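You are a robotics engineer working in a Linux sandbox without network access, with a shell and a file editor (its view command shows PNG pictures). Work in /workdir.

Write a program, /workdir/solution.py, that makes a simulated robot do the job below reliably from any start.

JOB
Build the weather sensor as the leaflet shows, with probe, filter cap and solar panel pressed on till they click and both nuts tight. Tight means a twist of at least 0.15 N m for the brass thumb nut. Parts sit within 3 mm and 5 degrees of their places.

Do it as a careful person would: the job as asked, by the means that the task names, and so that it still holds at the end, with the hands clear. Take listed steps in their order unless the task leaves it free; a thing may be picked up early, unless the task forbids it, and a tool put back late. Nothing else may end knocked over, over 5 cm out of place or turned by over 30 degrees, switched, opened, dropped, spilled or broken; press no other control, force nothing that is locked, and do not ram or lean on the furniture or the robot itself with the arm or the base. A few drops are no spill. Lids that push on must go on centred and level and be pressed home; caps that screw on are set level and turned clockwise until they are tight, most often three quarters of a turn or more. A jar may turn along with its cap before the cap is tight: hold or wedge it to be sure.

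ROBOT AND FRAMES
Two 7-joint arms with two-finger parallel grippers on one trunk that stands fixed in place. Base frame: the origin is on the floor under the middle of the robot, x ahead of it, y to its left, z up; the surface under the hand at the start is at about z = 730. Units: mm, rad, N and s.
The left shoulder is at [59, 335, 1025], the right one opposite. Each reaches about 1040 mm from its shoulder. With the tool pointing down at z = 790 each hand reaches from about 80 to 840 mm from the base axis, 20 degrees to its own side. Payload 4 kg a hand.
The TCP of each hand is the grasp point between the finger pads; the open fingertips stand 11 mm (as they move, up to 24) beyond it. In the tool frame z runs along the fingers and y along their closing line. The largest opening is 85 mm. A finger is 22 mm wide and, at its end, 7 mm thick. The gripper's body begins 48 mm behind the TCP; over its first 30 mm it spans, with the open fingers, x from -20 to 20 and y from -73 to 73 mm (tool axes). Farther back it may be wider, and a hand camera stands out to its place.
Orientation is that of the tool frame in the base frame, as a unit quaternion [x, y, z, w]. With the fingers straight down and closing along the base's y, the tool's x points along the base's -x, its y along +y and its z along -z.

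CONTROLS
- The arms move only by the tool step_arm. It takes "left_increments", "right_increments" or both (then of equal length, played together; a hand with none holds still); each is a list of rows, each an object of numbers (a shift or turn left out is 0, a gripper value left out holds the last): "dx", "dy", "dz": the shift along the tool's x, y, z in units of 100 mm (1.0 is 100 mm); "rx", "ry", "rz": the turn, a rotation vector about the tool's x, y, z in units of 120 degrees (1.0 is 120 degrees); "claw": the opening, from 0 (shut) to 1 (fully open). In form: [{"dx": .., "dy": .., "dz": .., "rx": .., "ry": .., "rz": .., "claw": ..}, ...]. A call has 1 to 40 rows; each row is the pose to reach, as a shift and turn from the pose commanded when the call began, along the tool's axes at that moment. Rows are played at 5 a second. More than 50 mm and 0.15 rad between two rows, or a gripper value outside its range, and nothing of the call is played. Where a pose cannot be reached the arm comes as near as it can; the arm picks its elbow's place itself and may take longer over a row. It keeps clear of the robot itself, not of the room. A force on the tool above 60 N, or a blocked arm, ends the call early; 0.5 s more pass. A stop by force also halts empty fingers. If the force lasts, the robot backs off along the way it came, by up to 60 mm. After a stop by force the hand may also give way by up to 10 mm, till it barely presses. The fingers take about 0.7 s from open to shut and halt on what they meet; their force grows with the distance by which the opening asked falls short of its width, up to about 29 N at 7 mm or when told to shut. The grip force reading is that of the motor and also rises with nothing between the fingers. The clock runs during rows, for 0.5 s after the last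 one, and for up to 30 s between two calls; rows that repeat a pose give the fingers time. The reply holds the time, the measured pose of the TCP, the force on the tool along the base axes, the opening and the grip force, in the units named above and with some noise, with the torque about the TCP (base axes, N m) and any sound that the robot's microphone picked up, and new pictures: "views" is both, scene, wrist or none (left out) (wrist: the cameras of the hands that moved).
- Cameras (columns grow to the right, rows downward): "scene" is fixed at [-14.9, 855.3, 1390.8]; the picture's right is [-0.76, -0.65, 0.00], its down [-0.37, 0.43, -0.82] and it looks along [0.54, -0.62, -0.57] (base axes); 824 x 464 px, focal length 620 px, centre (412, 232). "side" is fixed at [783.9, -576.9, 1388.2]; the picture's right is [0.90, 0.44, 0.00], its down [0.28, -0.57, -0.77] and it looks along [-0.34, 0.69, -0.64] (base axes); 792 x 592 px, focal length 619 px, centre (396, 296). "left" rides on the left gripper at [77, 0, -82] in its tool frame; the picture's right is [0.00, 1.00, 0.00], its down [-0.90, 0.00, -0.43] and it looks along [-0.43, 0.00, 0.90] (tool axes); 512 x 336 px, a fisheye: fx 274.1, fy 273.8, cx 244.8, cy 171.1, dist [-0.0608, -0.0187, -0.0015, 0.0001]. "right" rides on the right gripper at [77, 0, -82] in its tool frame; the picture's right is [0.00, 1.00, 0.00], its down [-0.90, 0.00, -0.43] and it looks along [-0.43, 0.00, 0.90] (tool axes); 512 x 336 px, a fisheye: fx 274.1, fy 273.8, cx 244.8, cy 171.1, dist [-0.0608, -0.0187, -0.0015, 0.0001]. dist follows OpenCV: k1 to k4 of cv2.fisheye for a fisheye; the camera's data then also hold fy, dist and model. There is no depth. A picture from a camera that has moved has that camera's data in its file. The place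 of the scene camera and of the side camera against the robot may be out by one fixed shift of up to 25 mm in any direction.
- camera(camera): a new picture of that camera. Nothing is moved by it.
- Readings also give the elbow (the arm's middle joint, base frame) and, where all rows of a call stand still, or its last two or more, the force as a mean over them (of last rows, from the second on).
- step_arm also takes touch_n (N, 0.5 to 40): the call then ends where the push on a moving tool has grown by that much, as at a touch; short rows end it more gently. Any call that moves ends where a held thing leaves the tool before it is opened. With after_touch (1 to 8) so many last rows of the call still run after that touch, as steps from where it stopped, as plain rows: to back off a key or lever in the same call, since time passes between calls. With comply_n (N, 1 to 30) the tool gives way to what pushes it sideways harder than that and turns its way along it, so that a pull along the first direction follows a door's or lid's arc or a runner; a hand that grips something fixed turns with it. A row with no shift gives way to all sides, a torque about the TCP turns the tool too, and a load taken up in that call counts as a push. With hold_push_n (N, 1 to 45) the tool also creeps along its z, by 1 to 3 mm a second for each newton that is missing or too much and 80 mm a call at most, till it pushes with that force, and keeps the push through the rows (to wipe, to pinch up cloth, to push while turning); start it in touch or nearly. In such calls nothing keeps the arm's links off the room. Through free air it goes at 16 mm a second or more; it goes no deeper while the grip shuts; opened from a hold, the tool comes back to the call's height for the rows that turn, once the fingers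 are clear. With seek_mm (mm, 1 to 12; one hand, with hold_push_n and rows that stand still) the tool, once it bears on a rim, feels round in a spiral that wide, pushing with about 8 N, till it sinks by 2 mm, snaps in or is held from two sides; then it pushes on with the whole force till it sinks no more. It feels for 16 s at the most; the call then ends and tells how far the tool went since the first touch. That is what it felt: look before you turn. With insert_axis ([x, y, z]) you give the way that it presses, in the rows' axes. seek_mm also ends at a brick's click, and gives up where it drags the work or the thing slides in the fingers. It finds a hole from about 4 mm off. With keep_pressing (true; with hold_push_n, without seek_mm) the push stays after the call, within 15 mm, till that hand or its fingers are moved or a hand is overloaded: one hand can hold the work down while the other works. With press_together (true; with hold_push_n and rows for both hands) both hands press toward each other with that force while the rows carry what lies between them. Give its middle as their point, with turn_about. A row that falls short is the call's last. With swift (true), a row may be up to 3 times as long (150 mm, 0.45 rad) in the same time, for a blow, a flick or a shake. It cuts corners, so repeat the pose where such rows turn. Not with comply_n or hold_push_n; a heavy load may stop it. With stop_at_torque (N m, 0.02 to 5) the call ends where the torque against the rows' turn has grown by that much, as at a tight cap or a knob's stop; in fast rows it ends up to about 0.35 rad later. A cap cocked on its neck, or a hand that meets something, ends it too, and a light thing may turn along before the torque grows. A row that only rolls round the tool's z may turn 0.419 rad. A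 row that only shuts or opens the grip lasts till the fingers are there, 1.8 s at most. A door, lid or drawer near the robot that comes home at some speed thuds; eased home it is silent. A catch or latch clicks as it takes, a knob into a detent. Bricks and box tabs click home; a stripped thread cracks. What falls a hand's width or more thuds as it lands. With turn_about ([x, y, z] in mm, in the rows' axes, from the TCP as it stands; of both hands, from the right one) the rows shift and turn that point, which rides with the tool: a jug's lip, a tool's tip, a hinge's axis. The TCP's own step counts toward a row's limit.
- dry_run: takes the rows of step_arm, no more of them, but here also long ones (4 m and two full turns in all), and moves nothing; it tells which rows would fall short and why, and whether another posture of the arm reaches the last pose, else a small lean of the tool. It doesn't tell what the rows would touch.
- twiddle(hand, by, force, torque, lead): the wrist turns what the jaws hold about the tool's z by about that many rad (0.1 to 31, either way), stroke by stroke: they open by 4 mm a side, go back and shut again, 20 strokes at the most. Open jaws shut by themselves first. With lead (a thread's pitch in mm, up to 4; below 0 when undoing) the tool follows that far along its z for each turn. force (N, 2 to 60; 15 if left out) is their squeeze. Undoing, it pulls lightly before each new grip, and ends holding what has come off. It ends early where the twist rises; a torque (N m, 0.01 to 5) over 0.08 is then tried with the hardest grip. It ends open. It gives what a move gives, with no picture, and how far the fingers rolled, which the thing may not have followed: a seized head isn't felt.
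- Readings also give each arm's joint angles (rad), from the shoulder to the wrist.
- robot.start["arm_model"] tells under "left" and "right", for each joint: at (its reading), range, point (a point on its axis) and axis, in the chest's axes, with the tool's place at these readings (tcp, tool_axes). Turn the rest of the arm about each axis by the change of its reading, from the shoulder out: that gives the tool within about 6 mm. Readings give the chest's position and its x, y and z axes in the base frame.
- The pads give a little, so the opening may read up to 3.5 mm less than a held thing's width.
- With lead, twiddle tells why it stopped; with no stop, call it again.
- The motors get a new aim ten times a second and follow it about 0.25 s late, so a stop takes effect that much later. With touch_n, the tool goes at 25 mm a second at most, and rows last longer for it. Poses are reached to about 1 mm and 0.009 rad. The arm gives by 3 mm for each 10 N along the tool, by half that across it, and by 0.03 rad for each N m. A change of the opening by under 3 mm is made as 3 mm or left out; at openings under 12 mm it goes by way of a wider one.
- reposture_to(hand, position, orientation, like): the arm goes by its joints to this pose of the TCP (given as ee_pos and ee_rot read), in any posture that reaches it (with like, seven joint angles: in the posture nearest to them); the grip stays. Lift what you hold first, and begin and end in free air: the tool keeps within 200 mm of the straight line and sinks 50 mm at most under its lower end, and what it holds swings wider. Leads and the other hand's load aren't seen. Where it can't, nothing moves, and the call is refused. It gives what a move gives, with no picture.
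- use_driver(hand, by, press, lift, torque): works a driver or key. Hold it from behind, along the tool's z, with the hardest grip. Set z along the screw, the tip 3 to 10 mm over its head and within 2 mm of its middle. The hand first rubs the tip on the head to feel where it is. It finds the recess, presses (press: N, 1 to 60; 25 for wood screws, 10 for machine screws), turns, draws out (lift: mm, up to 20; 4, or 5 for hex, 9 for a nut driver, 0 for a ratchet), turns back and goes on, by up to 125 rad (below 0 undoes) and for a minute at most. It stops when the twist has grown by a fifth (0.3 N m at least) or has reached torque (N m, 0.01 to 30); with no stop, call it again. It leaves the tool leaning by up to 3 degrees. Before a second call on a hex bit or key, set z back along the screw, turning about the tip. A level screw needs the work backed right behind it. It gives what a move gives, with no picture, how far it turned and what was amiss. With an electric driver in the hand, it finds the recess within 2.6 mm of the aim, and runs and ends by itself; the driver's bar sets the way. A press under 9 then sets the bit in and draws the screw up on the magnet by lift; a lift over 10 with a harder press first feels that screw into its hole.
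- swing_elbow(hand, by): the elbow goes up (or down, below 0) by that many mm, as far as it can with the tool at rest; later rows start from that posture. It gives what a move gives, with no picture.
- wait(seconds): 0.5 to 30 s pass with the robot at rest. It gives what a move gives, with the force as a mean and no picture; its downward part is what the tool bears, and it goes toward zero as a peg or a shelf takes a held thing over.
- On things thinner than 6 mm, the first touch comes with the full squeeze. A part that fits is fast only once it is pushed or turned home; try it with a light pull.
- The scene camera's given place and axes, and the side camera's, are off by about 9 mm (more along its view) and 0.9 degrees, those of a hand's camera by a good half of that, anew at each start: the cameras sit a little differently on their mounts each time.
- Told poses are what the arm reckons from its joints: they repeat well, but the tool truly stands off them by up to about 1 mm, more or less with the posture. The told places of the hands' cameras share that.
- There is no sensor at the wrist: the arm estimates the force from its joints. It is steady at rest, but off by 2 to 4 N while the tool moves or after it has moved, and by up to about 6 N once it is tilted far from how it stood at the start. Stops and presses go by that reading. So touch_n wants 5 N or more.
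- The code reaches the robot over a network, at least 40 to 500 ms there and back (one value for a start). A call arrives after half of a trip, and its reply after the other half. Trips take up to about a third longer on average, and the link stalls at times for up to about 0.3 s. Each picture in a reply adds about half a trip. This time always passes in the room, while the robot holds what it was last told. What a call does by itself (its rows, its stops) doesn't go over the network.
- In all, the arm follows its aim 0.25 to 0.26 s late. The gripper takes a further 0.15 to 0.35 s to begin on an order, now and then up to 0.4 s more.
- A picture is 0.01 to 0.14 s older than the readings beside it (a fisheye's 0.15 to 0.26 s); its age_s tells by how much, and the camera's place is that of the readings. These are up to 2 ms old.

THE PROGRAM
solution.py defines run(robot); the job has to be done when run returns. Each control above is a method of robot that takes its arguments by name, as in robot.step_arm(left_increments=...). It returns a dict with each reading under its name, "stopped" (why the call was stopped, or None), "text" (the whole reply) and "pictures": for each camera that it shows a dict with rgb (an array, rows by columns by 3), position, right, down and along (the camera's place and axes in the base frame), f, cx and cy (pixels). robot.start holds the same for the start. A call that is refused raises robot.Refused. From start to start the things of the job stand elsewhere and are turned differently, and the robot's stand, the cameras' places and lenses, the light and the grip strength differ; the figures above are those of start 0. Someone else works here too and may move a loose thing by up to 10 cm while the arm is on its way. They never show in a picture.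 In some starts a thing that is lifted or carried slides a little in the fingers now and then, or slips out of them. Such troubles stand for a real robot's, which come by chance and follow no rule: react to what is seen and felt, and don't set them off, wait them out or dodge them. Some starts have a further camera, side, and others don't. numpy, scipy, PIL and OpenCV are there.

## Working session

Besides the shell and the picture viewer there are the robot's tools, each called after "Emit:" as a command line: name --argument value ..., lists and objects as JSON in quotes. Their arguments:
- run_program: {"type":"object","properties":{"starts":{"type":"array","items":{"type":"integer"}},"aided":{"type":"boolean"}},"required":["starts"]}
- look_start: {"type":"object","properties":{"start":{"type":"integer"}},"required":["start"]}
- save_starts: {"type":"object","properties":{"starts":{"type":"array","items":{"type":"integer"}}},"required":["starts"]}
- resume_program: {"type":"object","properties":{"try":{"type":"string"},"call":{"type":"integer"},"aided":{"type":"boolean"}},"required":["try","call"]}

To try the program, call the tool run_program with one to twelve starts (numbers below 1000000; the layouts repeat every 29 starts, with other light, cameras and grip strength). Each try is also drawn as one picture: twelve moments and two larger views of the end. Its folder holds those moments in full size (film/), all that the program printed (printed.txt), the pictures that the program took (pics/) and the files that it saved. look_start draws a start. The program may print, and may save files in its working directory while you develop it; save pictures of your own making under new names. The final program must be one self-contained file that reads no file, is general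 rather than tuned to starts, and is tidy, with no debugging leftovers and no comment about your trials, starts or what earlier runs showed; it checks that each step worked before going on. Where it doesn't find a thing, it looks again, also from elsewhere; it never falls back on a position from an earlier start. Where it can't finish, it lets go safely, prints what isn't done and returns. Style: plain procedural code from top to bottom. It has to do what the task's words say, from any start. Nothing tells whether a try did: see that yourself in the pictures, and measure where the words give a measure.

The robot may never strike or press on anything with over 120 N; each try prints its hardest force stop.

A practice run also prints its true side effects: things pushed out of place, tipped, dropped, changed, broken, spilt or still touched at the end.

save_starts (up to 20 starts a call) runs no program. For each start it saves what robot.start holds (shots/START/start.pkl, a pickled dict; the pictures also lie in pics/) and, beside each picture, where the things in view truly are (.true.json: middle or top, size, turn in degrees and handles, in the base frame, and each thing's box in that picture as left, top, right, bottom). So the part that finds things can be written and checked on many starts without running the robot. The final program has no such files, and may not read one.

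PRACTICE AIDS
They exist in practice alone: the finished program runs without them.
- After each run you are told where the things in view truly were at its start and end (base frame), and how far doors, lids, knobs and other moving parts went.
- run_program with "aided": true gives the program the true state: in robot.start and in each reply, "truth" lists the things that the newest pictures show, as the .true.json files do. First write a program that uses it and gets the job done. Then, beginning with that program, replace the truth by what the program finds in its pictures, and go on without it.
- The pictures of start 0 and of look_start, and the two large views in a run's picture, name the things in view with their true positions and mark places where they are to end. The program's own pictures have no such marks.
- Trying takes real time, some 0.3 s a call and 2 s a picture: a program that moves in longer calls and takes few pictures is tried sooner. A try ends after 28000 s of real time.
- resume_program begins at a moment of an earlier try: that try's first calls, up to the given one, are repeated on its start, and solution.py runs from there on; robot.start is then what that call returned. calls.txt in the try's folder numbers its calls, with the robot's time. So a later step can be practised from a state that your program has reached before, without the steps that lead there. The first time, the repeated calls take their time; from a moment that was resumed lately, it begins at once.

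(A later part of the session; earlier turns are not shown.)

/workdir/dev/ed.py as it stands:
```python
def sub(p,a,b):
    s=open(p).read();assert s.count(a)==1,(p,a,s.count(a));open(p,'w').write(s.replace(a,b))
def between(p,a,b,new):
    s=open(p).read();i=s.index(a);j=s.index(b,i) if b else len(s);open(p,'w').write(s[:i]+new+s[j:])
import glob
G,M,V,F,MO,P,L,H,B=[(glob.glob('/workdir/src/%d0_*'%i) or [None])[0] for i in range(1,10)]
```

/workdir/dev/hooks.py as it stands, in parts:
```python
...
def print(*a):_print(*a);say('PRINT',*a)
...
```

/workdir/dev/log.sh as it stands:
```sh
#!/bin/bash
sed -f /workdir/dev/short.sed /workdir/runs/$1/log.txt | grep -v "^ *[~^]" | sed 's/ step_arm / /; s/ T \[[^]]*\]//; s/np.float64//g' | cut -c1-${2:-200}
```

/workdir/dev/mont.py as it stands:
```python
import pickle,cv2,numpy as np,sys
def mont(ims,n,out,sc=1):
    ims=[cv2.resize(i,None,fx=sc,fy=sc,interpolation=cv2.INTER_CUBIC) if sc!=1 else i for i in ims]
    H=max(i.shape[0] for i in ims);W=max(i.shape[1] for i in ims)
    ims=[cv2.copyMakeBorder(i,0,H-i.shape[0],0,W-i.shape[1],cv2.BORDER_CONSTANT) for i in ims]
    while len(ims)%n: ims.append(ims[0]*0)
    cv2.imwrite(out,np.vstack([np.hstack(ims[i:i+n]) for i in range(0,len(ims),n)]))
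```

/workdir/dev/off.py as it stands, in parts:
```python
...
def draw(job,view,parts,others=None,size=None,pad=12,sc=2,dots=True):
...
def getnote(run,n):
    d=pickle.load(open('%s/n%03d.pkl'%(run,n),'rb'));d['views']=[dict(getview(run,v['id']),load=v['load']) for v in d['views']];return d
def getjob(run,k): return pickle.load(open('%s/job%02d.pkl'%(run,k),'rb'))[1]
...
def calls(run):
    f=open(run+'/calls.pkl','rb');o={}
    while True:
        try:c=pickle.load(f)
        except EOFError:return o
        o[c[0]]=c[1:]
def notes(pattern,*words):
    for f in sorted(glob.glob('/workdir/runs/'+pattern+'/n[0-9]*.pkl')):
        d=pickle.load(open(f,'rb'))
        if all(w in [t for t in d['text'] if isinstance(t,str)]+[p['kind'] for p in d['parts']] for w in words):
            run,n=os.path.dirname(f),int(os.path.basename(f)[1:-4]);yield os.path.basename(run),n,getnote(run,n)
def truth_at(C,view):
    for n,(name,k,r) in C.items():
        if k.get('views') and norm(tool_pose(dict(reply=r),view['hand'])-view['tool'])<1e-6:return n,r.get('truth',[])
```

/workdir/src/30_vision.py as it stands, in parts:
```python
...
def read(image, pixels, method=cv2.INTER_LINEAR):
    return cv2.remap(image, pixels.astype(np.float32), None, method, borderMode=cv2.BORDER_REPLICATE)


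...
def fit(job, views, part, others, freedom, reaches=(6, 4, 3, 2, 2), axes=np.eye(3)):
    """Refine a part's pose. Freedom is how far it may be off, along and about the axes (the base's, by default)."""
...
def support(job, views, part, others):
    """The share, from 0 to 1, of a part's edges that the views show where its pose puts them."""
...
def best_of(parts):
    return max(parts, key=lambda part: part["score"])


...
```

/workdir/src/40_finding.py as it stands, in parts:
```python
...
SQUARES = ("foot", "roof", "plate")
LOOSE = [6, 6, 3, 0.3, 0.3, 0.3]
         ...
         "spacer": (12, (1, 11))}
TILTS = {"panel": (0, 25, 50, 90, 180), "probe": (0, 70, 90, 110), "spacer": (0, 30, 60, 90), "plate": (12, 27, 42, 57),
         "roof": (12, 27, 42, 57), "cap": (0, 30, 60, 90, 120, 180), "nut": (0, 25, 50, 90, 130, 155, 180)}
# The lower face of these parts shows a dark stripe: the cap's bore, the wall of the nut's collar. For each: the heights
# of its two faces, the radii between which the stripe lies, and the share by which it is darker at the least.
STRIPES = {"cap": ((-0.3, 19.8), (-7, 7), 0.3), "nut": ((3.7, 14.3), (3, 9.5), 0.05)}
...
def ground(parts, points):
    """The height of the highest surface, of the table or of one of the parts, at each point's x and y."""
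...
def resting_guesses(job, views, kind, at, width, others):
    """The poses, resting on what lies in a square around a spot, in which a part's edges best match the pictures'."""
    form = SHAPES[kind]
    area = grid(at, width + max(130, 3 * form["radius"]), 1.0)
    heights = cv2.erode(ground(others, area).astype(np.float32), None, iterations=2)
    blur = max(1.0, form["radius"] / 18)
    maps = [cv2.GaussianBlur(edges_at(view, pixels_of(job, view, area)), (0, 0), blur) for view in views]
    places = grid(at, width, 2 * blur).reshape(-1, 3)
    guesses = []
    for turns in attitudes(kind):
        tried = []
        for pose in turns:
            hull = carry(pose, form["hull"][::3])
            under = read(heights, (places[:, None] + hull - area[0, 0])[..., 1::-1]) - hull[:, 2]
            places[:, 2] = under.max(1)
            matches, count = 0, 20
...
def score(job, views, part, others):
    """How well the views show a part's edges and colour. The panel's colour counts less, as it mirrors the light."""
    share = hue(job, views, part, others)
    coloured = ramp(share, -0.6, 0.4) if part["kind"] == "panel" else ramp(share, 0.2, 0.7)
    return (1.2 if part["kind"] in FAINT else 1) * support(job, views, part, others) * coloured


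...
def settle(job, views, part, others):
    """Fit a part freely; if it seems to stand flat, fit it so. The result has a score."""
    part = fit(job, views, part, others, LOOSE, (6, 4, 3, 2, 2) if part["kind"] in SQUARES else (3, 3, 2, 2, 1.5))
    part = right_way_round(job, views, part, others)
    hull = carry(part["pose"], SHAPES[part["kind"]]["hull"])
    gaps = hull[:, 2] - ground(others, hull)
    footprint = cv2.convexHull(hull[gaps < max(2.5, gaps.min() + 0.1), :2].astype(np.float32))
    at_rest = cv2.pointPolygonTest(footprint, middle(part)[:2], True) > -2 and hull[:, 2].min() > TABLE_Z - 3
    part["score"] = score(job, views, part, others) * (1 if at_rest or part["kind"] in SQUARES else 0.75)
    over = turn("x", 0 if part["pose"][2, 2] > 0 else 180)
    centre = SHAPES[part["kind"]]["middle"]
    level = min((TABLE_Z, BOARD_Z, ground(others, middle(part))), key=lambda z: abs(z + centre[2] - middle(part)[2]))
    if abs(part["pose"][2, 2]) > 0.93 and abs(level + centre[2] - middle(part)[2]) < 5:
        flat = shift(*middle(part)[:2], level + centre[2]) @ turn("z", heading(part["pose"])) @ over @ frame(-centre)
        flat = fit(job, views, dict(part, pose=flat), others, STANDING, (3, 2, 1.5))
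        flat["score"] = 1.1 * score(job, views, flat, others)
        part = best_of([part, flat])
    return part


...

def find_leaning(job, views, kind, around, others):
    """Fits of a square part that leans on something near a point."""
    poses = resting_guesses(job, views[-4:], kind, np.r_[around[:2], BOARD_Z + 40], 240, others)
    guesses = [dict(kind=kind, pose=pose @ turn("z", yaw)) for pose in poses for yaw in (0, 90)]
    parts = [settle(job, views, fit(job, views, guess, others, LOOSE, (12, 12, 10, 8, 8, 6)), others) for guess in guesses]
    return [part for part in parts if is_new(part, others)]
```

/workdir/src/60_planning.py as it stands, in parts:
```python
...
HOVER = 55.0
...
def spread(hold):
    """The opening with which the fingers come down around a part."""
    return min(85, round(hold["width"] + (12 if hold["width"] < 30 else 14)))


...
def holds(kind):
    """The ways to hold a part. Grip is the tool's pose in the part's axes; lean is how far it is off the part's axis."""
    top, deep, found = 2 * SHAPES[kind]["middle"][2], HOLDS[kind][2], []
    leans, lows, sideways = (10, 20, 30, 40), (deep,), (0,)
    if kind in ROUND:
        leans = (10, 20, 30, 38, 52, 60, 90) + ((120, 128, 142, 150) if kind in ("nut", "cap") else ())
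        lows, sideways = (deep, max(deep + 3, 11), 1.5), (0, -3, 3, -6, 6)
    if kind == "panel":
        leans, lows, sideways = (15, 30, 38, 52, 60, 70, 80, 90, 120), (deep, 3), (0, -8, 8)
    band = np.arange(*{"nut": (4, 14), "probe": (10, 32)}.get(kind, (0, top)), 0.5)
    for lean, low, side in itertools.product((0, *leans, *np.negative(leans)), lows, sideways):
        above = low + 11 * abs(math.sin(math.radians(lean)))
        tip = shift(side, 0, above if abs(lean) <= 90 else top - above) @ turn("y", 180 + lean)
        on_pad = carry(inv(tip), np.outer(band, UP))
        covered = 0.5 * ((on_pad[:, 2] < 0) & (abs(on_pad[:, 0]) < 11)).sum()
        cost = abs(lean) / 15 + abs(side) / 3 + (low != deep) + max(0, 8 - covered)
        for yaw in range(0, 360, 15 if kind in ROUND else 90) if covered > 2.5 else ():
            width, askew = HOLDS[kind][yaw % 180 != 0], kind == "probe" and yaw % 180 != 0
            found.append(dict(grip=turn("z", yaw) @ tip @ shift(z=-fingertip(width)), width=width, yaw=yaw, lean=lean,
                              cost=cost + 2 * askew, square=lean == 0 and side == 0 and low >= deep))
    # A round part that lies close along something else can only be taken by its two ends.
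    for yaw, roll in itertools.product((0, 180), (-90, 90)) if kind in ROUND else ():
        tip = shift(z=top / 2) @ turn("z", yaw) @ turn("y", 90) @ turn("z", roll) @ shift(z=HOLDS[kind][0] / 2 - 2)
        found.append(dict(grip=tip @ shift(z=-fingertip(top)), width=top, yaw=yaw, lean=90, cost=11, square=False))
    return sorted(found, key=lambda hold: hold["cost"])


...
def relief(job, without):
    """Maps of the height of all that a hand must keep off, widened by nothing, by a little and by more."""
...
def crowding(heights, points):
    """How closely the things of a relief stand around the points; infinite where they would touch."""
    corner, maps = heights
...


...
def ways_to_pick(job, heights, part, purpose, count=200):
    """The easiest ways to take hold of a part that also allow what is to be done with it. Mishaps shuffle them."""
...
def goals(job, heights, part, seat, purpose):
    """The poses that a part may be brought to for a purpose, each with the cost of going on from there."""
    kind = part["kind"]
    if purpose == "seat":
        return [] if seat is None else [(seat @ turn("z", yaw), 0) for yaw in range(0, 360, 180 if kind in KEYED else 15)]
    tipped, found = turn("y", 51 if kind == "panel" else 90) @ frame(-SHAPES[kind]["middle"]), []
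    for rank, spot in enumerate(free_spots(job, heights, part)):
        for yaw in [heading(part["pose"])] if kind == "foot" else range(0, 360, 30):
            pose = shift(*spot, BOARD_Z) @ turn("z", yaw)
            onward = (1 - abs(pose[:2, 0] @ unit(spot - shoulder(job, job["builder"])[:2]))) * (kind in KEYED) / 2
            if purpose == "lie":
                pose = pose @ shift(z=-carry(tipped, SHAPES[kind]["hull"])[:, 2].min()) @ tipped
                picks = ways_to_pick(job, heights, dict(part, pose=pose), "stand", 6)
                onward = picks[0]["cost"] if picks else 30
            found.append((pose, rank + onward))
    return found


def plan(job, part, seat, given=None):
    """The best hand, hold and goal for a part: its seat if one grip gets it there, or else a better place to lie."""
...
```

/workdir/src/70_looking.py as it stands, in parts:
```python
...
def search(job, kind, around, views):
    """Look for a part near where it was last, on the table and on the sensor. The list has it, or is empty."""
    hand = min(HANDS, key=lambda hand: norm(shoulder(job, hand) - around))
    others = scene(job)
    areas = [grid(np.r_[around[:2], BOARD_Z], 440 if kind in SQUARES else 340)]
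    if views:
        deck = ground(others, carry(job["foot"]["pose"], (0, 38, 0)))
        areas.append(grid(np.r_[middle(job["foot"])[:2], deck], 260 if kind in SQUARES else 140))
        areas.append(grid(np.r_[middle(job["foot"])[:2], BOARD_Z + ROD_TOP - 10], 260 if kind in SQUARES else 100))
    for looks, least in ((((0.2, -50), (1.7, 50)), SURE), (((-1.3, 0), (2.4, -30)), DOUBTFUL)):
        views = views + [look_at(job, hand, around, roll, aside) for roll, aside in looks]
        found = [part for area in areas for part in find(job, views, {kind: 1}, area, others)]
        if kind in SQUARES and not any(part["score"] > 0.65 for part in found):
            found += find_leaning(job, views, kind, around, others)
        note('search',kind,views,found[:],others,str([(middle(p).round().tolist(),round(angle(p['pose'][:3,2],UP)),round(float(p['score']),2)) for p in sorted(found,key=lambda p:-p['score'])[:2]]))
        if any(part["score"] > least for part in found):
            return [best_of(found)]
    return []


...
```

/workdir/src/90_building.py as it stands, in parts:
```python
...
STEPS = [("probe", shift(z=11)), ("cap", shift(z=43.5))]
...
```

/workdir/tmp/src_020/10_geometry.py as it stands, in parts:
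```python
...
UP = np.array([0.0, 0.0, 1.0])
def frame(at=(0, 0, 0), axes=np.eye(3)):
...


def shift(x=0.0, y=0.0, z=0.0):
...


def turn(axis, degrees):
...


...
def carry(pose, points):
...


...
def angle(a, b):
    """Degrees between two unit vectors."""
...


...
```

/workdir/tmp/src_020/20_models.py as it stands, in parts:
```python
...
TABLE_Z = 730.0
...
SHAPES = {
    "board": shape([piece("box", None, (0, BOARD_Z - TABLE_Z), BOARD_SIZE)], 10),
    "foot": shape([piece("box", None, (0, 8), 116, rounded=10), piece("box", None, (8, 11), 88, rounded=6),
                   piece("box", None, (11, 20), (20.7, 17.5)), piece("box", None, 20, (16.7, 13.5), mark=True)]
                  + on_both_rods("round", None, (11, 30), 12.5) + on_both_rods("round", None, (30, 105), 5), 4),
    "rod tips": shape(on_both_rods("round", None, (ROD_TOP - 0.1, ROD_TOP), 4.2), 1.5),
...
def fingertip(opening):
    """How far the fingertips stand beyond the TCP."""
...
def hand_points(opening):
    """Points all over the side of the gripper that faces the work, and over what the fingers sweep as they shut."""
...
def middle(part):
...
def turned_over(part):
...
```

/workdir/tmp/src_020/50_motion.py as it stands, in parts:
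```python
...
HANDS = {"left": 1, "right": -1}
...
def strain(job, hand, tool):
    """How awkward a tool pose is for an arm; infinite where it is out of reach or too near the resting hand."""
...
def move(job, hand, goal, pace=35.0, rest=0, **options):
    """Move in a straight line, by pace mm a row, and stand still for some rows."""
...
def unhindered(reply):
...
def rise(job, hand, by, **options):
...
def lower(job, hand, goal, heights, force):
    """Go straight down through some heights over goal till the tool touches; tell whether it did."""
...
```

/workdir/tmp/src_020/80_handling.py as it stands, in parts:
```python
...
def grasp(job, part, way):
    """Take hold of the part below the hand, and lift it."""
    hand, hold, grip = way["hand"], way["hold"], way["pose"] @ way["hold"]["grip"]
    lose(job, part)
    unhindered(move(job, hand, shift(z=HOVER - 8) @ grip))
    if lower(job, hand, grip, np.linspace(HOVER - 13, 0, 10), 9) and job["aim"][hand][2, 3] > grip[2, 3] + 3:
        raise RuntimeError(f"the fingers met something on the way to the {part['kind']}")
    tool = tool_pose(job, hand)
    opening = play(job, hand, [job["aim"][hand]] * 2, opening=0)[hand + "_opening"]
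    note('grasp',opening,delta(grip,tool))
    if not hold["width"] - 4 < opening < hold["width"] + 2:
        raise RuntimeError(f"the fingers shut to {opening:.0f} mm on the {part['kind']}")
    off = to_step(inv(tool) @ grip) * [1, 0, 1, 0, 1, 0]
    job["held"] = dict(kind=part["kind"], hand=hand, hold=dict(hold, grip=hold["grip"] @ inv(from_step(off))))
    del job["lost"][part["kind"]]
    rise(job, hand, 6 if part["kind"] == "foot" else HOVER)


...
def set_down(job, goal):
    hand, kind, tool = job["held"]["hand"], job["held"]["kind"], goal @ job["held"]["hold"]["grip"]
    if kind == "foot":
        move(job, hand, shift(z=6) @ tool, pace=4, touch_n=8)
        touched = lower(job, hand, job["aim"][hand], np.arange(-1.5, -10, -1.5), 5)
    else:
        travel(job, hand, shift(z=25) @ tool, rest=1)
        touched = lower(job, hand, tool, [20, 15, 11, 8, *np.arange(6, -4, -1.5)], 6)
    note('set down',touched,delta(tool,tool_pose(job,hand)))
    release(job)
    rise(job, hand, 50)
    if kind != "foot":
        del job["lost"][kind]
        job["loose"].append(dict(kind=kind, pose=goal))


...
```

View /workdir/tmp/a.png

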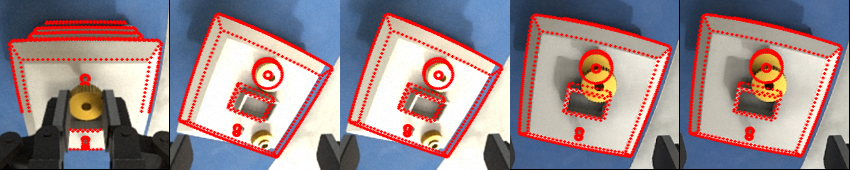

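```bash
cd /workdir && cat > tmp/t.py <<'E'
exec(open('/workdir/dev/off.py').read())
for run,k,n in (('runs/021_start163',2,24),('runs/021_start169',5,36)):
    job=getjob(run,k);d=getnote(run,n);p=best_of(d['parts']);C=calls(run)
    job['loose']=[o for o in d['others'][2+k:]]+[p];job['mishaps']=1
    print(p['pose'].round(2),[(t['centre'],t['tilt']) for t in truth_at(C,d['views'][-1])[1] if 'plate' in t['name']])
    H=relief(job,p)
    for hold in holds('plate'):
        tool=p['pose']@hold['grip']
        if tool[2,2]<-0.45:print(hold['yaw'],hold['lean'],tool[2,:3].round(2),[round(strain(job,h,tool),1) for h in HANDS],crowding(H,carry(tool,hand_points(spread(hold)))))
    print(len(ways_to_pick(job,H,p,'stand')),len(goals(job,H,p,None,'stand')))
E
python tmp/t.py
```

```text
[[  0.12  -0.46   0.88 582.73]
 [  0.98   0.2   -0.03 151.19]
 [ -0.16   0.86   0.48 799.08]
 [  0.     0.     0.     1.  ]] [([593.0, 151.0, 804.0], 61), ([540.0, 497.0, 751.0], 9), ([695.0, 410.0, 752.0], 0)]
0 0 [ 0.16  0.86 -0.48] [inf, inf] inf
90 0 [-0.86  0.16 -0.48] [inf, inf] inf
180 0 [-0.16 -0.86 -0.48] [inf, inf] inf
270 0 [ 0.86 -0.16 -0.48] [inf, inf] inf
90 10 [-0.77  0.16 -0.62] [inf, inf] inf
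180 10 [-0.08 -0.86 -0.5 ] [inf, inf] 0.0
0 -10 [ 0.08  0.86 -0.5 ] [inf, inf] 0.0
270 -10 [ 0.77 -0.16 -0.62] [inf, inf] inf
90 20 [-0.65  0.16 -0.74] [inf, inf] 0.0
180 20 [ 0.01 -0.86 -0.5 ] [inf, inf] 0.0
0 -20 [-0.01  0.86 -0.5 ] [inf, inf] 0.0
270 -20 [ 0.65 -0.16 -0.74] [inf, inf] 0.0
0 48
[[  0.    -0.6    0.8  650.51]
 [  1.    -0.    -0.01 232.26]
 [  0.     0.8    0.6  786.72]
 [  0.     0.     0.     1.  ]] [([613.0, 235.0, 772.0], 3), ([554.0, 581.0, 752.0], 0), ([659.0, 232.0, 793.0], 53)]
0 0 [-0.   0.8 -0.6] [inf, inf] 0.0
90 0 [-0.8 -0.  -0.6] [inf, inf] 0.0
180 0 [ 0.  -0.8 -0.6] [inf, inf] 0.0
270 0 [ 0.8  0.  -0.6] [inf, inf] 0.0
0 10 [ 0.1   0.8  -0.59] [inf, inf] inf
90 10 [-0.68 -0.   -0.73] [inf, inf] 0.0
180 10 [ 0.11 -0.8  -0.59] [inf, inf] 0.0
270 10 [ 0.89  0.   -0.45] [inf, inf] 0.0
0 -10 [-0.11  0.8  -0.59] [inf, inf] 0.0
90 -10 [-0.89 -0.   -0.45] [inf, inf] 0.0
180 -10 [-0.1  -0.8  -0.59] [inf, inf] inf
270 -10 [ 0.68  0.   -0.73] [inf, inf] 0.0
0 20 [ 0.2   0.8  -0.57] [inf, inf] inf
90 20 [-0.54 -0.   -0.84] [inf, inf] 0.0
180 20 [ 0.21 -0.8  -0.56] [inf, inf] 0.0
0 -20 [-0.21  0.8  -0.56] [inf, inf] 0.0
180 -20 [-0.2  -0.8  -0.57] [inf, inf] inf
270 -20 [ 0.54  0.   -0.84] [inf, inf] 0.0
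0 48
```

```bash
cd /workdir && dev/log.sh 021_start167 170 | sed -n '/^DROP plate/,$p' | grep -v "tap\|touch" | head -12 | cut -c1-140; cat > tmp/t.py <<'E'
exec(open('/workdir/dev/off.py').read())
ims=[]
run='runs/021_start167'
r,n,d=[x for x in notes('021_start167','inspect','plate')][1]
r,n2,d2=[x for x in notes('021_start167','search','plate')][0]
p=turned_over(d['parts'][0]);views=d['views']+d2['views'][2:4]
p=fit(d,views,p,d['others'],LOOSE,(10,8,6,4,3,2,2));print(middle(p),angle(p['pose'][:3,2],UP),support(d,views,p,d['others']))
for v in views[:2]:ims.append(draw(d,v,[p],d['others'],size=300))
mont(ims,5,'tmp/a.png')
E
python tmp/t.py
```

```text
DROP plate 59 of 174
PRINT Trying again: DROP plate 59.
 foot 0.65 2 -0.3 0.1 0 0 0 0.1 n15
 on seat 0.20 0.3 -0.1 1.0 0.1 -0.4 0.1 n16
 on seat 0.20 0.3 -0.1 1.0 0.1 -0.4 0.1 n17
 search plate [([620.0, 278.0, 773.0], 1, 0.5), ([620.0, 278.0, 773.0], 1, 0.5)] n18
 PLAN plate [620. 278. 773.] tilt 1 left seat lean 0 cost 0.9
 inspect plate 0.53 0.2 0.1 -0.1 0 0 0 n19
 grasp 0.0 0 -0.3 0.2 0 -0.1 0.2
PRINT Trying again: the fingers shut to 0 mm on the plate.
 search plate [([620.0, 278.0, 773.0], 1, 0.52), ([620.0, 278.0, 773.0], 1, 0.52)] n20
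 PLAN plate [620. 278. 773.] tilt 1 left seat lean 0 cost 1.1
[619.82902523 279.01354681 757.20019175] 174.91072162051458 0.6272453639231186
```

View /workdir/tmp/a.png

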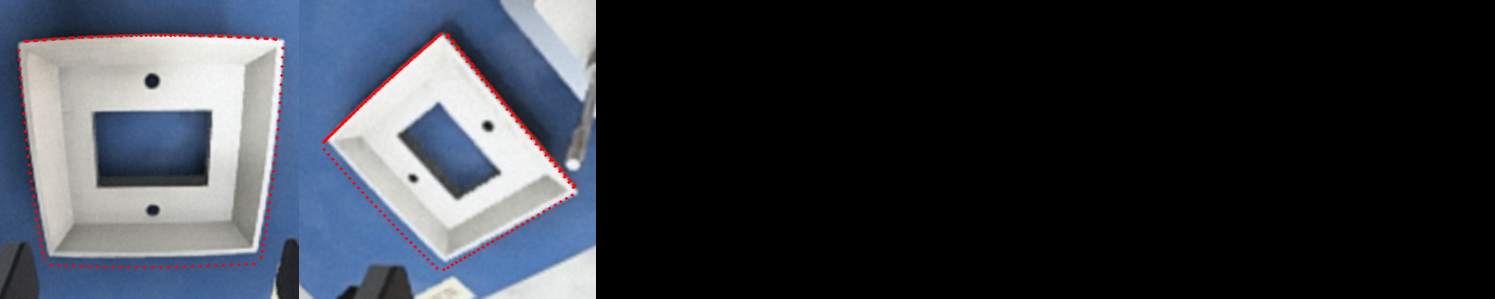

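```bash
cd /workdir && cat > tmp/e.py <<'E'
exec(open('dev/ed.py').read())
between(F,'TILTS = {','# The lower face of these','''TILTS = {"panel": (0, 25, 50, 90, 180), "probe": (0, 70, 90, 110), "spacer": (0, 30, 60, 90),
         "cap": (0, 30, 60, 90, 120, 180), "nut": (0, 25, 50, 90, 130, 155, 180)}
TILTS["plate"] = TILTS["roof"] = (12, 27, 42, 57, 70, 135, 163, 180)
''')
sub(F,'''    heights = cv2.erode(ground(others, area).astype(np.float32), None, iterations=2)
    blur = max(1.0, form["radius"] / 18)
''','''    blur = max(1.0, form["radius"] / 18)
    heights = cv2.erode(ground(others, area).astype(np.float32), None, iterations=round(1 + blur))
''')
sub(F,'''    at_rest = cv2.pointPolygonTest(footprint, middle(part)[:2], True) > -2 and hull[:, 2].min() > TABLE_Z - 3
    part["score"] = score(job, views, part, others) * (1 if at_rest or part["kind"] in SQUARES else 0.75)
''','''    poised = gaps.min() < 5 if part["kind"] in SQUARES else cv2.pointPolygonTest(footprint, middle(part)[:2], True) > -2
    part["score"] = score(job, views, part, others) * (1 if poised and hull[:, 2].min() > TABLE_Z - 3 else 0.75)
''')
sub(F,'''def find_leaning(job, views, kind, around, others):
    """Fits of a square part that leans on something near a point."""''','''def find_fallen(job, views, kind, around, others):
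    """Fits of a square part that leans on something or lies upside down near a point."""''')
sub(L,'find_leaning','find_fallen')
sub(P,'''    if kind == "panel":
        leans''','''    if kind in ("plate", "roof"):
        leans, sideways = range(10, 70, 10), (0, -8, 8)
    if kind == "panel":
        leans''')
sub(P,'''    return sorted(found, key=lambda hold: hold["cost"])''','''    # A plate or roof that lies upside down is taken by its sloping wall, which the fingers slide onto.
    for yaw, roll in itertools.product(range(0, 360, 90), (-90, 90)) if kind in ("plate", "roof") else ():
        rim = turn("z", yaw) @ shift(SHAPES[kind]["hull"].max() - 1.7, 0, 1.4) @ turn("y", -49) @ turn("z", roll)
        found.append(dict(grip=rim @ shift(z=10 - fingertip(4)), width=4, yaw=yaw, lean=131, cost=9, square=False,
                          slide=13))
    return sorted(found, key=lambda hold: hold["cost"])''')
sub(P,'''    tipped, found = turn("y", 51 if kind == "panel" else 90) @ frame(-SHAPES[kind]["middle"]), []
''','''    tipped, found = turn("y", 51 if kind == "panel" else 90) @ frame(-SHAPES[kind]["middle"]), []
    if kind in SQUARES:
        # Let go like this, on one edge, it topples the right way up.
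        edge = shift(SHAPES[kind]["hull"][:, 0].max())
        tipped = edge @ turn("y", 66) @ inv(edge)
''')
sub(P,'shift(SHAPES[kind]["hull"].max() - 1.7','shift(SHAPES[kind]["hull"][:, 0].max() - 1.7')
sub(H,'''    unhindered(move(job, hand, shift(z=HOVER - 8) @ grip))
    if lower(job, hand, grip, np.linspace(HOVER - 13, 0, 10), 9) and job["aim"][hand][2, 3] > grip[2, 3] + 3:
        raise RuntimeError(f"the fingers met something on the way to the {part['kind']}")
''','''    start = grip @ shift(z=-hold.get("slide", 0))
    unhindered(move(job, hand, shift(z=HOVER - 8) @ start))
    if lower(job, hand, start, np.linspace(HOVER - 13, 0, 10), 9) and job["aim"][hand][2, 3] > start[2, 3] + 3:
        raise RuntimeError(f"the fingers met something on the way to the {part['kind']}")
    if "slide" in hold:
        move(job, hand, grip, pace=4, touch_n=9)
''')
sub(H,'''    hand, kind, tool = job["held"]["hand"], job["held"]["kind"], goal @ job["held"]["hold"]["grip"]
''','''    hand, kind, hold = job["held"]["hand"], job["held"]["kind"], job["held"]["hold"]
    tool = goal @ hold["grip"]
''')
sub(H,'''    rise(job, hand, 50)
    if kind != "foot":
''','''    if "slide" in hold:
        move(job, hand, job["aim"][hand] @ shift(z=-3 * hold["slide"]), pace=8)
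    rise(job, hand, 50)
    if kind != "foot" and not (kind in SQUARES and goal[2, 2] < 0.9):
''')
E
python tmp/e.py; cat > tmp/t.py <<'E'
exec(open('/workdir/dev/off.py').read())
for r,k in eval(sys.argv[1]):
    run='runs/021_start%d'%r;job=getjob(run,k);C=calls(run);_,n,d=[x for x in notes(run[5:],'search','plate') if len(x[2]['views'])>2][0]
    job['loose']=d['others'][2+k:];job['foot']['pose']=d['others'][1]['pose'];job['mishaps']=1;t=time.time()
    drop=[c for c in C if c<truth_at(C,d['views'][0])[0] and any(x.get('claw')==0 for x in C[c][1].get('left_increments',[]))][-1]
    F=find_fallen(job,d['views'],'plate',np.array(C[drop][2]['left_ee_pos']),d['others']);p=best_of(F);job['loose'].append(p)
    print(r,'%.0fs'%(time.time()-t),[(middle(q).round().tolist(),round(angle(q['pose'][:3,2],UP)),round(float(q['score']),2)) for q in sorted(F,key=lambda q:-q['score'])[:4:3]],[(t['centre'],t['tilt']) for t in truth_at(C,d['views'][-1])[1] if 'plate' in t['name'] and t['tilt']>12])
    t=time.time();w=plan(job,p,job['foot']['pose']@STEPS[k][1])
    print('   %.0fs'%(time.time()-t),w and (w['hand'],w['purpose'],w['hold']['lean'],round(w['cost'],1),w['goal'][:3,3].round()),flush=True)
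E
(python tmp/t.py '[(152,5),(159,5),(160,2)]' > tmp/p0.txt 2>&1 & python tmp/t.py '[(163,2),(167,2),(169,5)]' > tmp/p1.txt 2>&1; wait); cat tmp/p0.txt tmp/p1.txt
```

```text
152 91s [([625.0, 177.0, 812.0], 133, 0.23), ([582.0, 314.0, 761.0], 164, 0.19)] [([619.0, 251.0, 798.0], 72)]
   1s ('right', 'lie', 131, np.float64(18.8), array([590.,  14., 792.]))
159 96s [([561.0, 351.0, 752.0], 180, 0.92), ([561.0, 351.0, 752.0], 180, 0.92)] [([561.0, 351.0, 752.0], 180)]
   1s ('left', 'lie', 131, np.float64(21.0), array([561., 444., 792.]))
160 83s [([564.0, 266.0, 752.0], 180, 0.93), ([564.0, 266.0, 752.0], 180, 0.93)] [([564.0, 266.0, 752.0], 180)]
   1s ('left', 'lie', 131, np.float64(21.1), array([561., 359., 792.]))
163 94s [([592.0, 151.0, 804.0], 61, 0.57), ([591.0, 151.0, 804.0], 59, 0.34)] [([593.0, 151.0, 804.0], 61)]
   1s ('left', 'stand', 40, np.float64(10.3), array([605., 270., 741.]))
167 97s [([620.0, 278.0, 754.0], 179, 0.87), ([620.0, 278.0, 754.0], 179, 0.87)] [([620.0, 278.0, 752.0], 180)]
   1s ('left', 'lie', 131, np.float64(21.1), array([621., 358., 792.]))
169 84s [([659.0, 232.0, 793.0], 53, 0.64), ([658.0, 232.0, 795.0], 52, 0.4)] [([659.0, 232.0, 793.0], 53)]
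   0s ('left', 'stand', 50, np.float64(8.3), array([726., 390., 741.]))
```

```bash
cd /workdir; ls; ls dev | head -80; wc -l src/*; cat dev/build.py
```

```text
dev
pics
runs
shots
solution.py
src
start0
tmp
board0.py
build.py
drops.py
ed.py
hand.py
hooks.py
kin0.py
lay.py
lib0.py
lint.py
log.sh
measure.py
measure2.py
mont.py
nuts.py
off.py
ov2.py
overview.py
rolls.py
short.sed
show.py
step.sh
t1.py
t10.py
t11.py
t2.py
t20.py
t21.py
t22.py
t23.py
t24.py
t25.py
t26.py
t27.py
t28.py
t29.py
t3.py
t30.py
t4.py
t5.py
t50.py
t6.py
t7.py
t8.py
t9.py
taps.py
tapxy.py
vis0.py
   58 src/10_geometry.py
  160 src/20_models.py
  232 src/30_vision.py
  271 src/40_finding.py
  169 src/50_motion.py
  178 src/60_planning.py
  158 src/70_looking.py
  132 src/80_handling.py
  356 src/90_building.py
 1714 total
import sys,glob,base64,zlib
a=dict(x.split('=') for x in sys.argv[1:] if '=' in x)
s=''.join(open(f).read() for f in sorted(glob.glob('/workdir/src/*.py')))
s+=open('/workdir/dev/hooks.py').read()
s+='LIMIT=%s\n'%a.get('limit',4500)
s+='STOP_AT=%s\nRESUME=%r\n'%(a.get('stop',99),base64.b64encode(zlib.compress(open(a['resume'],'rb').read())).decode() if 'resume' in a else None)
if 'extra' in a:s+=open(a['extra']).read()
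open('/workdir/solution.py','w').write(s);compile(s,'solution.py','exec')
```

```bash
cd /workdir; cat src/10_geometry.py src/20_models.py
```

```text
import contextlib
import functools
import itertools
import math
import re

import cv2
import numpy as np
from numpy.linalg import inv, norm
from scipy.spatial.transform import Rotation

# ---------------------------------------------------------------- geometry
# A pose is a 4 x 4 matrix. Lengths are in mm.

UP = np.array([0.0, 0.0, 1.0])


def frame(at=(0, 0, 0), axes=np.eye(3)):
    pose = np.eye(4)
    pose[:3, :3], pose[:3, 3] = axes, at
    return pose


def shift(x=0.0, y=0.0, z=0.0):
    return frame((x, y, z))


def turn(axis, degrees):
    vector = np.eye(3)["xyz".index(axis)] * math.radians(degrees)
    return frame(axes=cv2.Rodrigues(vector)[0])


def from_step(step):
    """The pose that a shift and a rotation vector (six numbers) stand for."""
    return frame(step[:3], cv2.Rodrigues(np.array(step[3:], float))[0])


def to_step(pose):
    return np.r_[pose[:3, 3], Rotation.from_matrix(pose[:3, :3]).as_rotvec()]


def carry(pose, points):
    return np.asarray(points) @ pose[:3, :3].T + pose[:3, 3]


def unit(vectors):
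    return vectors / (norm(vectors, axis=-1, keepdims=True) + 1e-12)


def angle(a, b):
    """Degrees between two unit vectors."""
    return math.degrees(math.acos(min(1.0, max(-1.0, float(a @ b)))))


def heading(pose):
    return math.degrees(math.atan2(pose[1, 0], pose[0, 0]))


# ---------------------------------------------------------------- shapes
# Every thing is a few boxes and round pieces that stand along its z axis.

TABLE_Z = 730.0
BOARD_Z = TABLE_Z + 10.8
BOARD_SIZE = np.array([320.0, 796.0])
ROD_X = 34.0
ROD_TOP = 106.0
COLOURS = ("dark", "blue", "brass")


def piece(shape, colour, z, size, top_size=None, at=(0, 0), rounded=0, mark=False):
    """A box or a round piece between two heights. A mark is only an outline: a hole's rim or a print."""
    sizes = [np.broadcast_to(s, 2) / 2 for s in (size, size if top_size is None else top_size)]
    return dict(shape=shape, colour=colour, z=np.broadcast_to(z, 2), halves=sizes, at=np.array(at),
                rounded=rounded, mark=mark)


def rings(solid, count):
    """The corners of a piece's lower and upper outline."""
    around = np.arange(count) * 2 * math.pi / count
    corners = np.c_[np.cos(around), np.sin(around)]
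    if solid["shape"] == "box":
        corners = np.array([[1, 1], [-1, 1], [-1, -1], [1, -1]])
    return [np.c_[corners * half + solid["at"], np.full(len(corners), z)]
            for half, z in zip(solid["halves"], solid["z"])]


def dotted(start, end, gap, margin=0.0):
    """Rows of point and direction along a straight edge."""
    length = norm(end - start) - 2 * margin
    count = max(1, round(length / gap))
    along = margin + (np.arange(count) + 0.5) / count * length
    return np.c_[start + along[:, None] * unit(end - start), np.tile(unit(end - start), (count, 1))]


def outside(planes, points):
    """How far each point lies outside the nearest piece; below zero it is inside."""
    return ((planes[..., :3] @ points.T) - planes[..., 3:]).max(axis=1).min(axis=0)


def shape(solids, gap):
    """Edge points, bounding planes and coloured surface points of a list of pieces."""
    edges, marks, planes, skin = [], [np.zeros((0, 6))], [], []
    for solid in solids:
        girth = 2 * math.pi * solid["halves"][0].mean()
        step = min(gap, girth / 16)
        low, high = rings(solid, round(girth / step))
        lines = marks if solid["mark"] else edges
        for ring in (high,) if solid["mark"] else (low, high):
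            if solid["shape"] == "round":
                lines.append(np.c_[ring, unit(np.roll(ring, -1, 0) - np.roll(ring, 1, 0))])
            else:
                lines += [dotted(ring[i - 1], ring[i], step, solid["rounded"] + 0.5) for i in range(4)]
        if solid["mark"]:
            continue
        if solid["shape"] == "box" and not solid["rounded"]:
            edges += [dotted(a, b, step) for a, b in zip(low, high)]
        low, high = rings(solid, 12)
        normals = unit(np.cross(np.roll(low, -1, 0) - low, high - low))
        sides = np.tile(np.c_[normals, (normals * low).sum(1)], (12 // len(low), 1))
        planes.append(np.vstack([sides, [0, 0, -1, -solid["z"][0]], [0, 0, 1, solid["z"][1]]]))
        if solid["colour"]:
            for share in (0.08, 0.5, 0.92):
                ring = low + share * (high - low)
                ring = np.vstack([ring, (ring + np.roll(ring, 1, 0)) / 2]) if len(ring) == 4 else ring
                ring -= 0.15 * (ring - ring.mean(0))
                skin.append(np.c_[ring, np.full(len(ring), COLOURS.index(solid["colour"]))])
    edges = np.vstack(edges)
    middle = UP * (edges[:, 2].min() + edges[:, 2].max()) / 2
    rounds = [s for s in solids if s["shape"] == "round" and not s["mark"]]
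    hull = [dotted(a, b, 5)[:, :3] for s in rounds for a, b in zip(*rings(s, 6))]
    hull = np.vstack([edges[:, :3]] + hull)
    return dict(edges=edges, marks=np.vstack(marks), planes=np.array(planes), skin=np.vstack(skin) if skin else None,
                gap=gap, rounds=rounds, hull=hull, middle=middle, radius=norm(hull - middle, axis=1).max())


def on_both_rods(*args, **kwargs):
    return [piece(*args, at=(x, 0), **kwargs) for x in (-ROD_X, ROD_X)]


SHAPES = {
    "board": shape([piece("box", None, (0, BOARD_Z - TABLE_Z), BOARD_SIZE)], 10),
    "foot": shape([piece("box", None, (0, 8), 116, rounded=10), piece("box", None, (8, 11), 88, rounded=6),
                   piece("box", None, (11, 20), (20.7, 17.5)), piece("box", None, 20, (16.7, 13.5), mark=True)]
                  + on_both_rods("round", None, (11, 30), 12.5) + on_both_rods("round", None, (30, 105), 5), 4),
    "rod tips": shape(on_both_rods("round", None, (ROD_TOP - 0.1, ROD_TOP), 4.2), 1.5),
    "plate": shape([piece("box", None, (0, 2.8), 112, rounded=1), piece("box", None, (2.8, 13.2), 112, 88),
                    piece("box", None, (13.2, 22.2), (45, 61)), piece("box", None, 22.2, (40, 56), mark=True)]
                   + on_both_rods("round", None, 13.2, 6.6, mark=True), 4),
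    "roof": shape([piece("box", None, (0, 2.8), 124, rounded=1), piece("box", None, (2.8, 13.4), 124, 100),
                   piece("box", None, (13.4, 25.4), (22.7, 34.7)), piece("box", None, 25.4, (18.7, 30.7), mark=True)]
                  + on_both_rods("round", None, 13.4, 6.2, mark=True), 4),
    "probe": shape([piece("box", "blue", (0, 10), (16, 13)), piece("round", "blue", (10, 31.5), 15.7),
                    piece("round", "dark", (31.5, 44), 9.6), piece("box", None, 44.2, 3.8, mark=True)], 1.5),
    "cap": shape([piece("round", "brass", (0, 19.5), 16), piece("round", None, 0, 10.4, mark=True)], 1.5),
    "spacer": shape([piece("round", "dark", (0, 18), 12.5)]
                    + [piece("round", None, z, 6.2, mark=True) for z in (0, 18)], 1.5),
    "nut": shape([piece("round", None, (0, 4), 12), piece("round", "brass", (4, 14), 22.8)]
                 + [piece("round", None, z, bore, mark=True) for z, bore in ((0, 7.2), (14, 5.7))], 1.5),
    "panel": shape([piece("box", None, (0, 16), (18, 30)), piece("box", "dark", (16, 22), (40, 70))]
                   + [piece("box", None, 22, (17.6, 15.7), at=(x, y), mark=True)
                      for x in (-9.4, 9.4) for y in (-25.35, -8.45, 8.45, 25.35)], 4),
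}


def fingertip(opening):
    """How far the fingertips stand beyond the TCP."""
    return float(np.interp(opening, [0, 15, 30, 45, 60, 72, 85], [24, 24.1, 23.3, 21.6, 18.9, 15.6, 11]))


def hand_pieces(opening):
    """The gripper in the tool's axes; the last piece is its camera."""
    tip, half = fingertip(opening), opening / 2
    solids = [piece("box", None, (-100, -48), (40, 152)), piece("box", None, (-150, -80), (108, 90), at=(-8, 0)),
              piece("round", None, (-310, -150), 110)]
    for side in (-1, 1):
        solids += [piece("box", None, (tip - 8, tip), (22, 7), at=(0, side * (half + 3.5))),
                   piece("box", None, (tip - 38, tip - 8), (22, 13), at=(0, side * (half + 6.5))),
                   piece("box", None, (-48, tip - 38), (34, 36), at=(0, side * (half + 18)))]
    return solids + [piece("box", None, (-130, -79), (46, 50), at=(82, 0))]


@functools.cache
def hand_shape(opening):
    return shape(hand_pieces(opening), 12)


@functools.cache
def hand_points(opening):
    """Points all over the side of the gripper that faces the work, and over what the fingers sweep as they shut."""
    points = [hand_shape(opening)["hull"]]
    for solid in hand_pieces(opening) + hand_pieces(max(0, opening - 11))[3:9:3]:
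        gap = 3 if solid["z"][1] > -10 else 5.5
        spans = [at + np.linspace(-half, half, math.ceil(2 * half / gap) + 1)
                 for at, half in zip(solid["at"], solid["halves"][1])]
        if solid["shape"] == "box":
            points.append(np.array(list(itertools.product(*spans, solid["z"][1:]))))
    return np.vstack(points)


def moved_planes(pose, planes):
    normals = planes[..., :3] @ pose[:3, :3].T
    return np.concatenate([normals, planes[..., 3:] + normals @ pose[:3, 3:]], axis=-1)


def members(part):
    """A part and those that are built on it (its riders), each with its pose in the base frame."""
    riders = [dict(kind=part["kind"], pose=np.eye(4))] + part.get("riders", [])
    return [dict(kind=rider["kind"], pose=part["pose"] @ rider["pose"]) for rider in riders]


def middle(part):
    return carry(part["pose"], SHAPES[part["kind"]]["middle"])


def turned_over(part):
    return dict(part, pose=part["pose"] @ frame(2 * SHAPES[part["kind"]]["middle"]) @ turn("x", 180))
```

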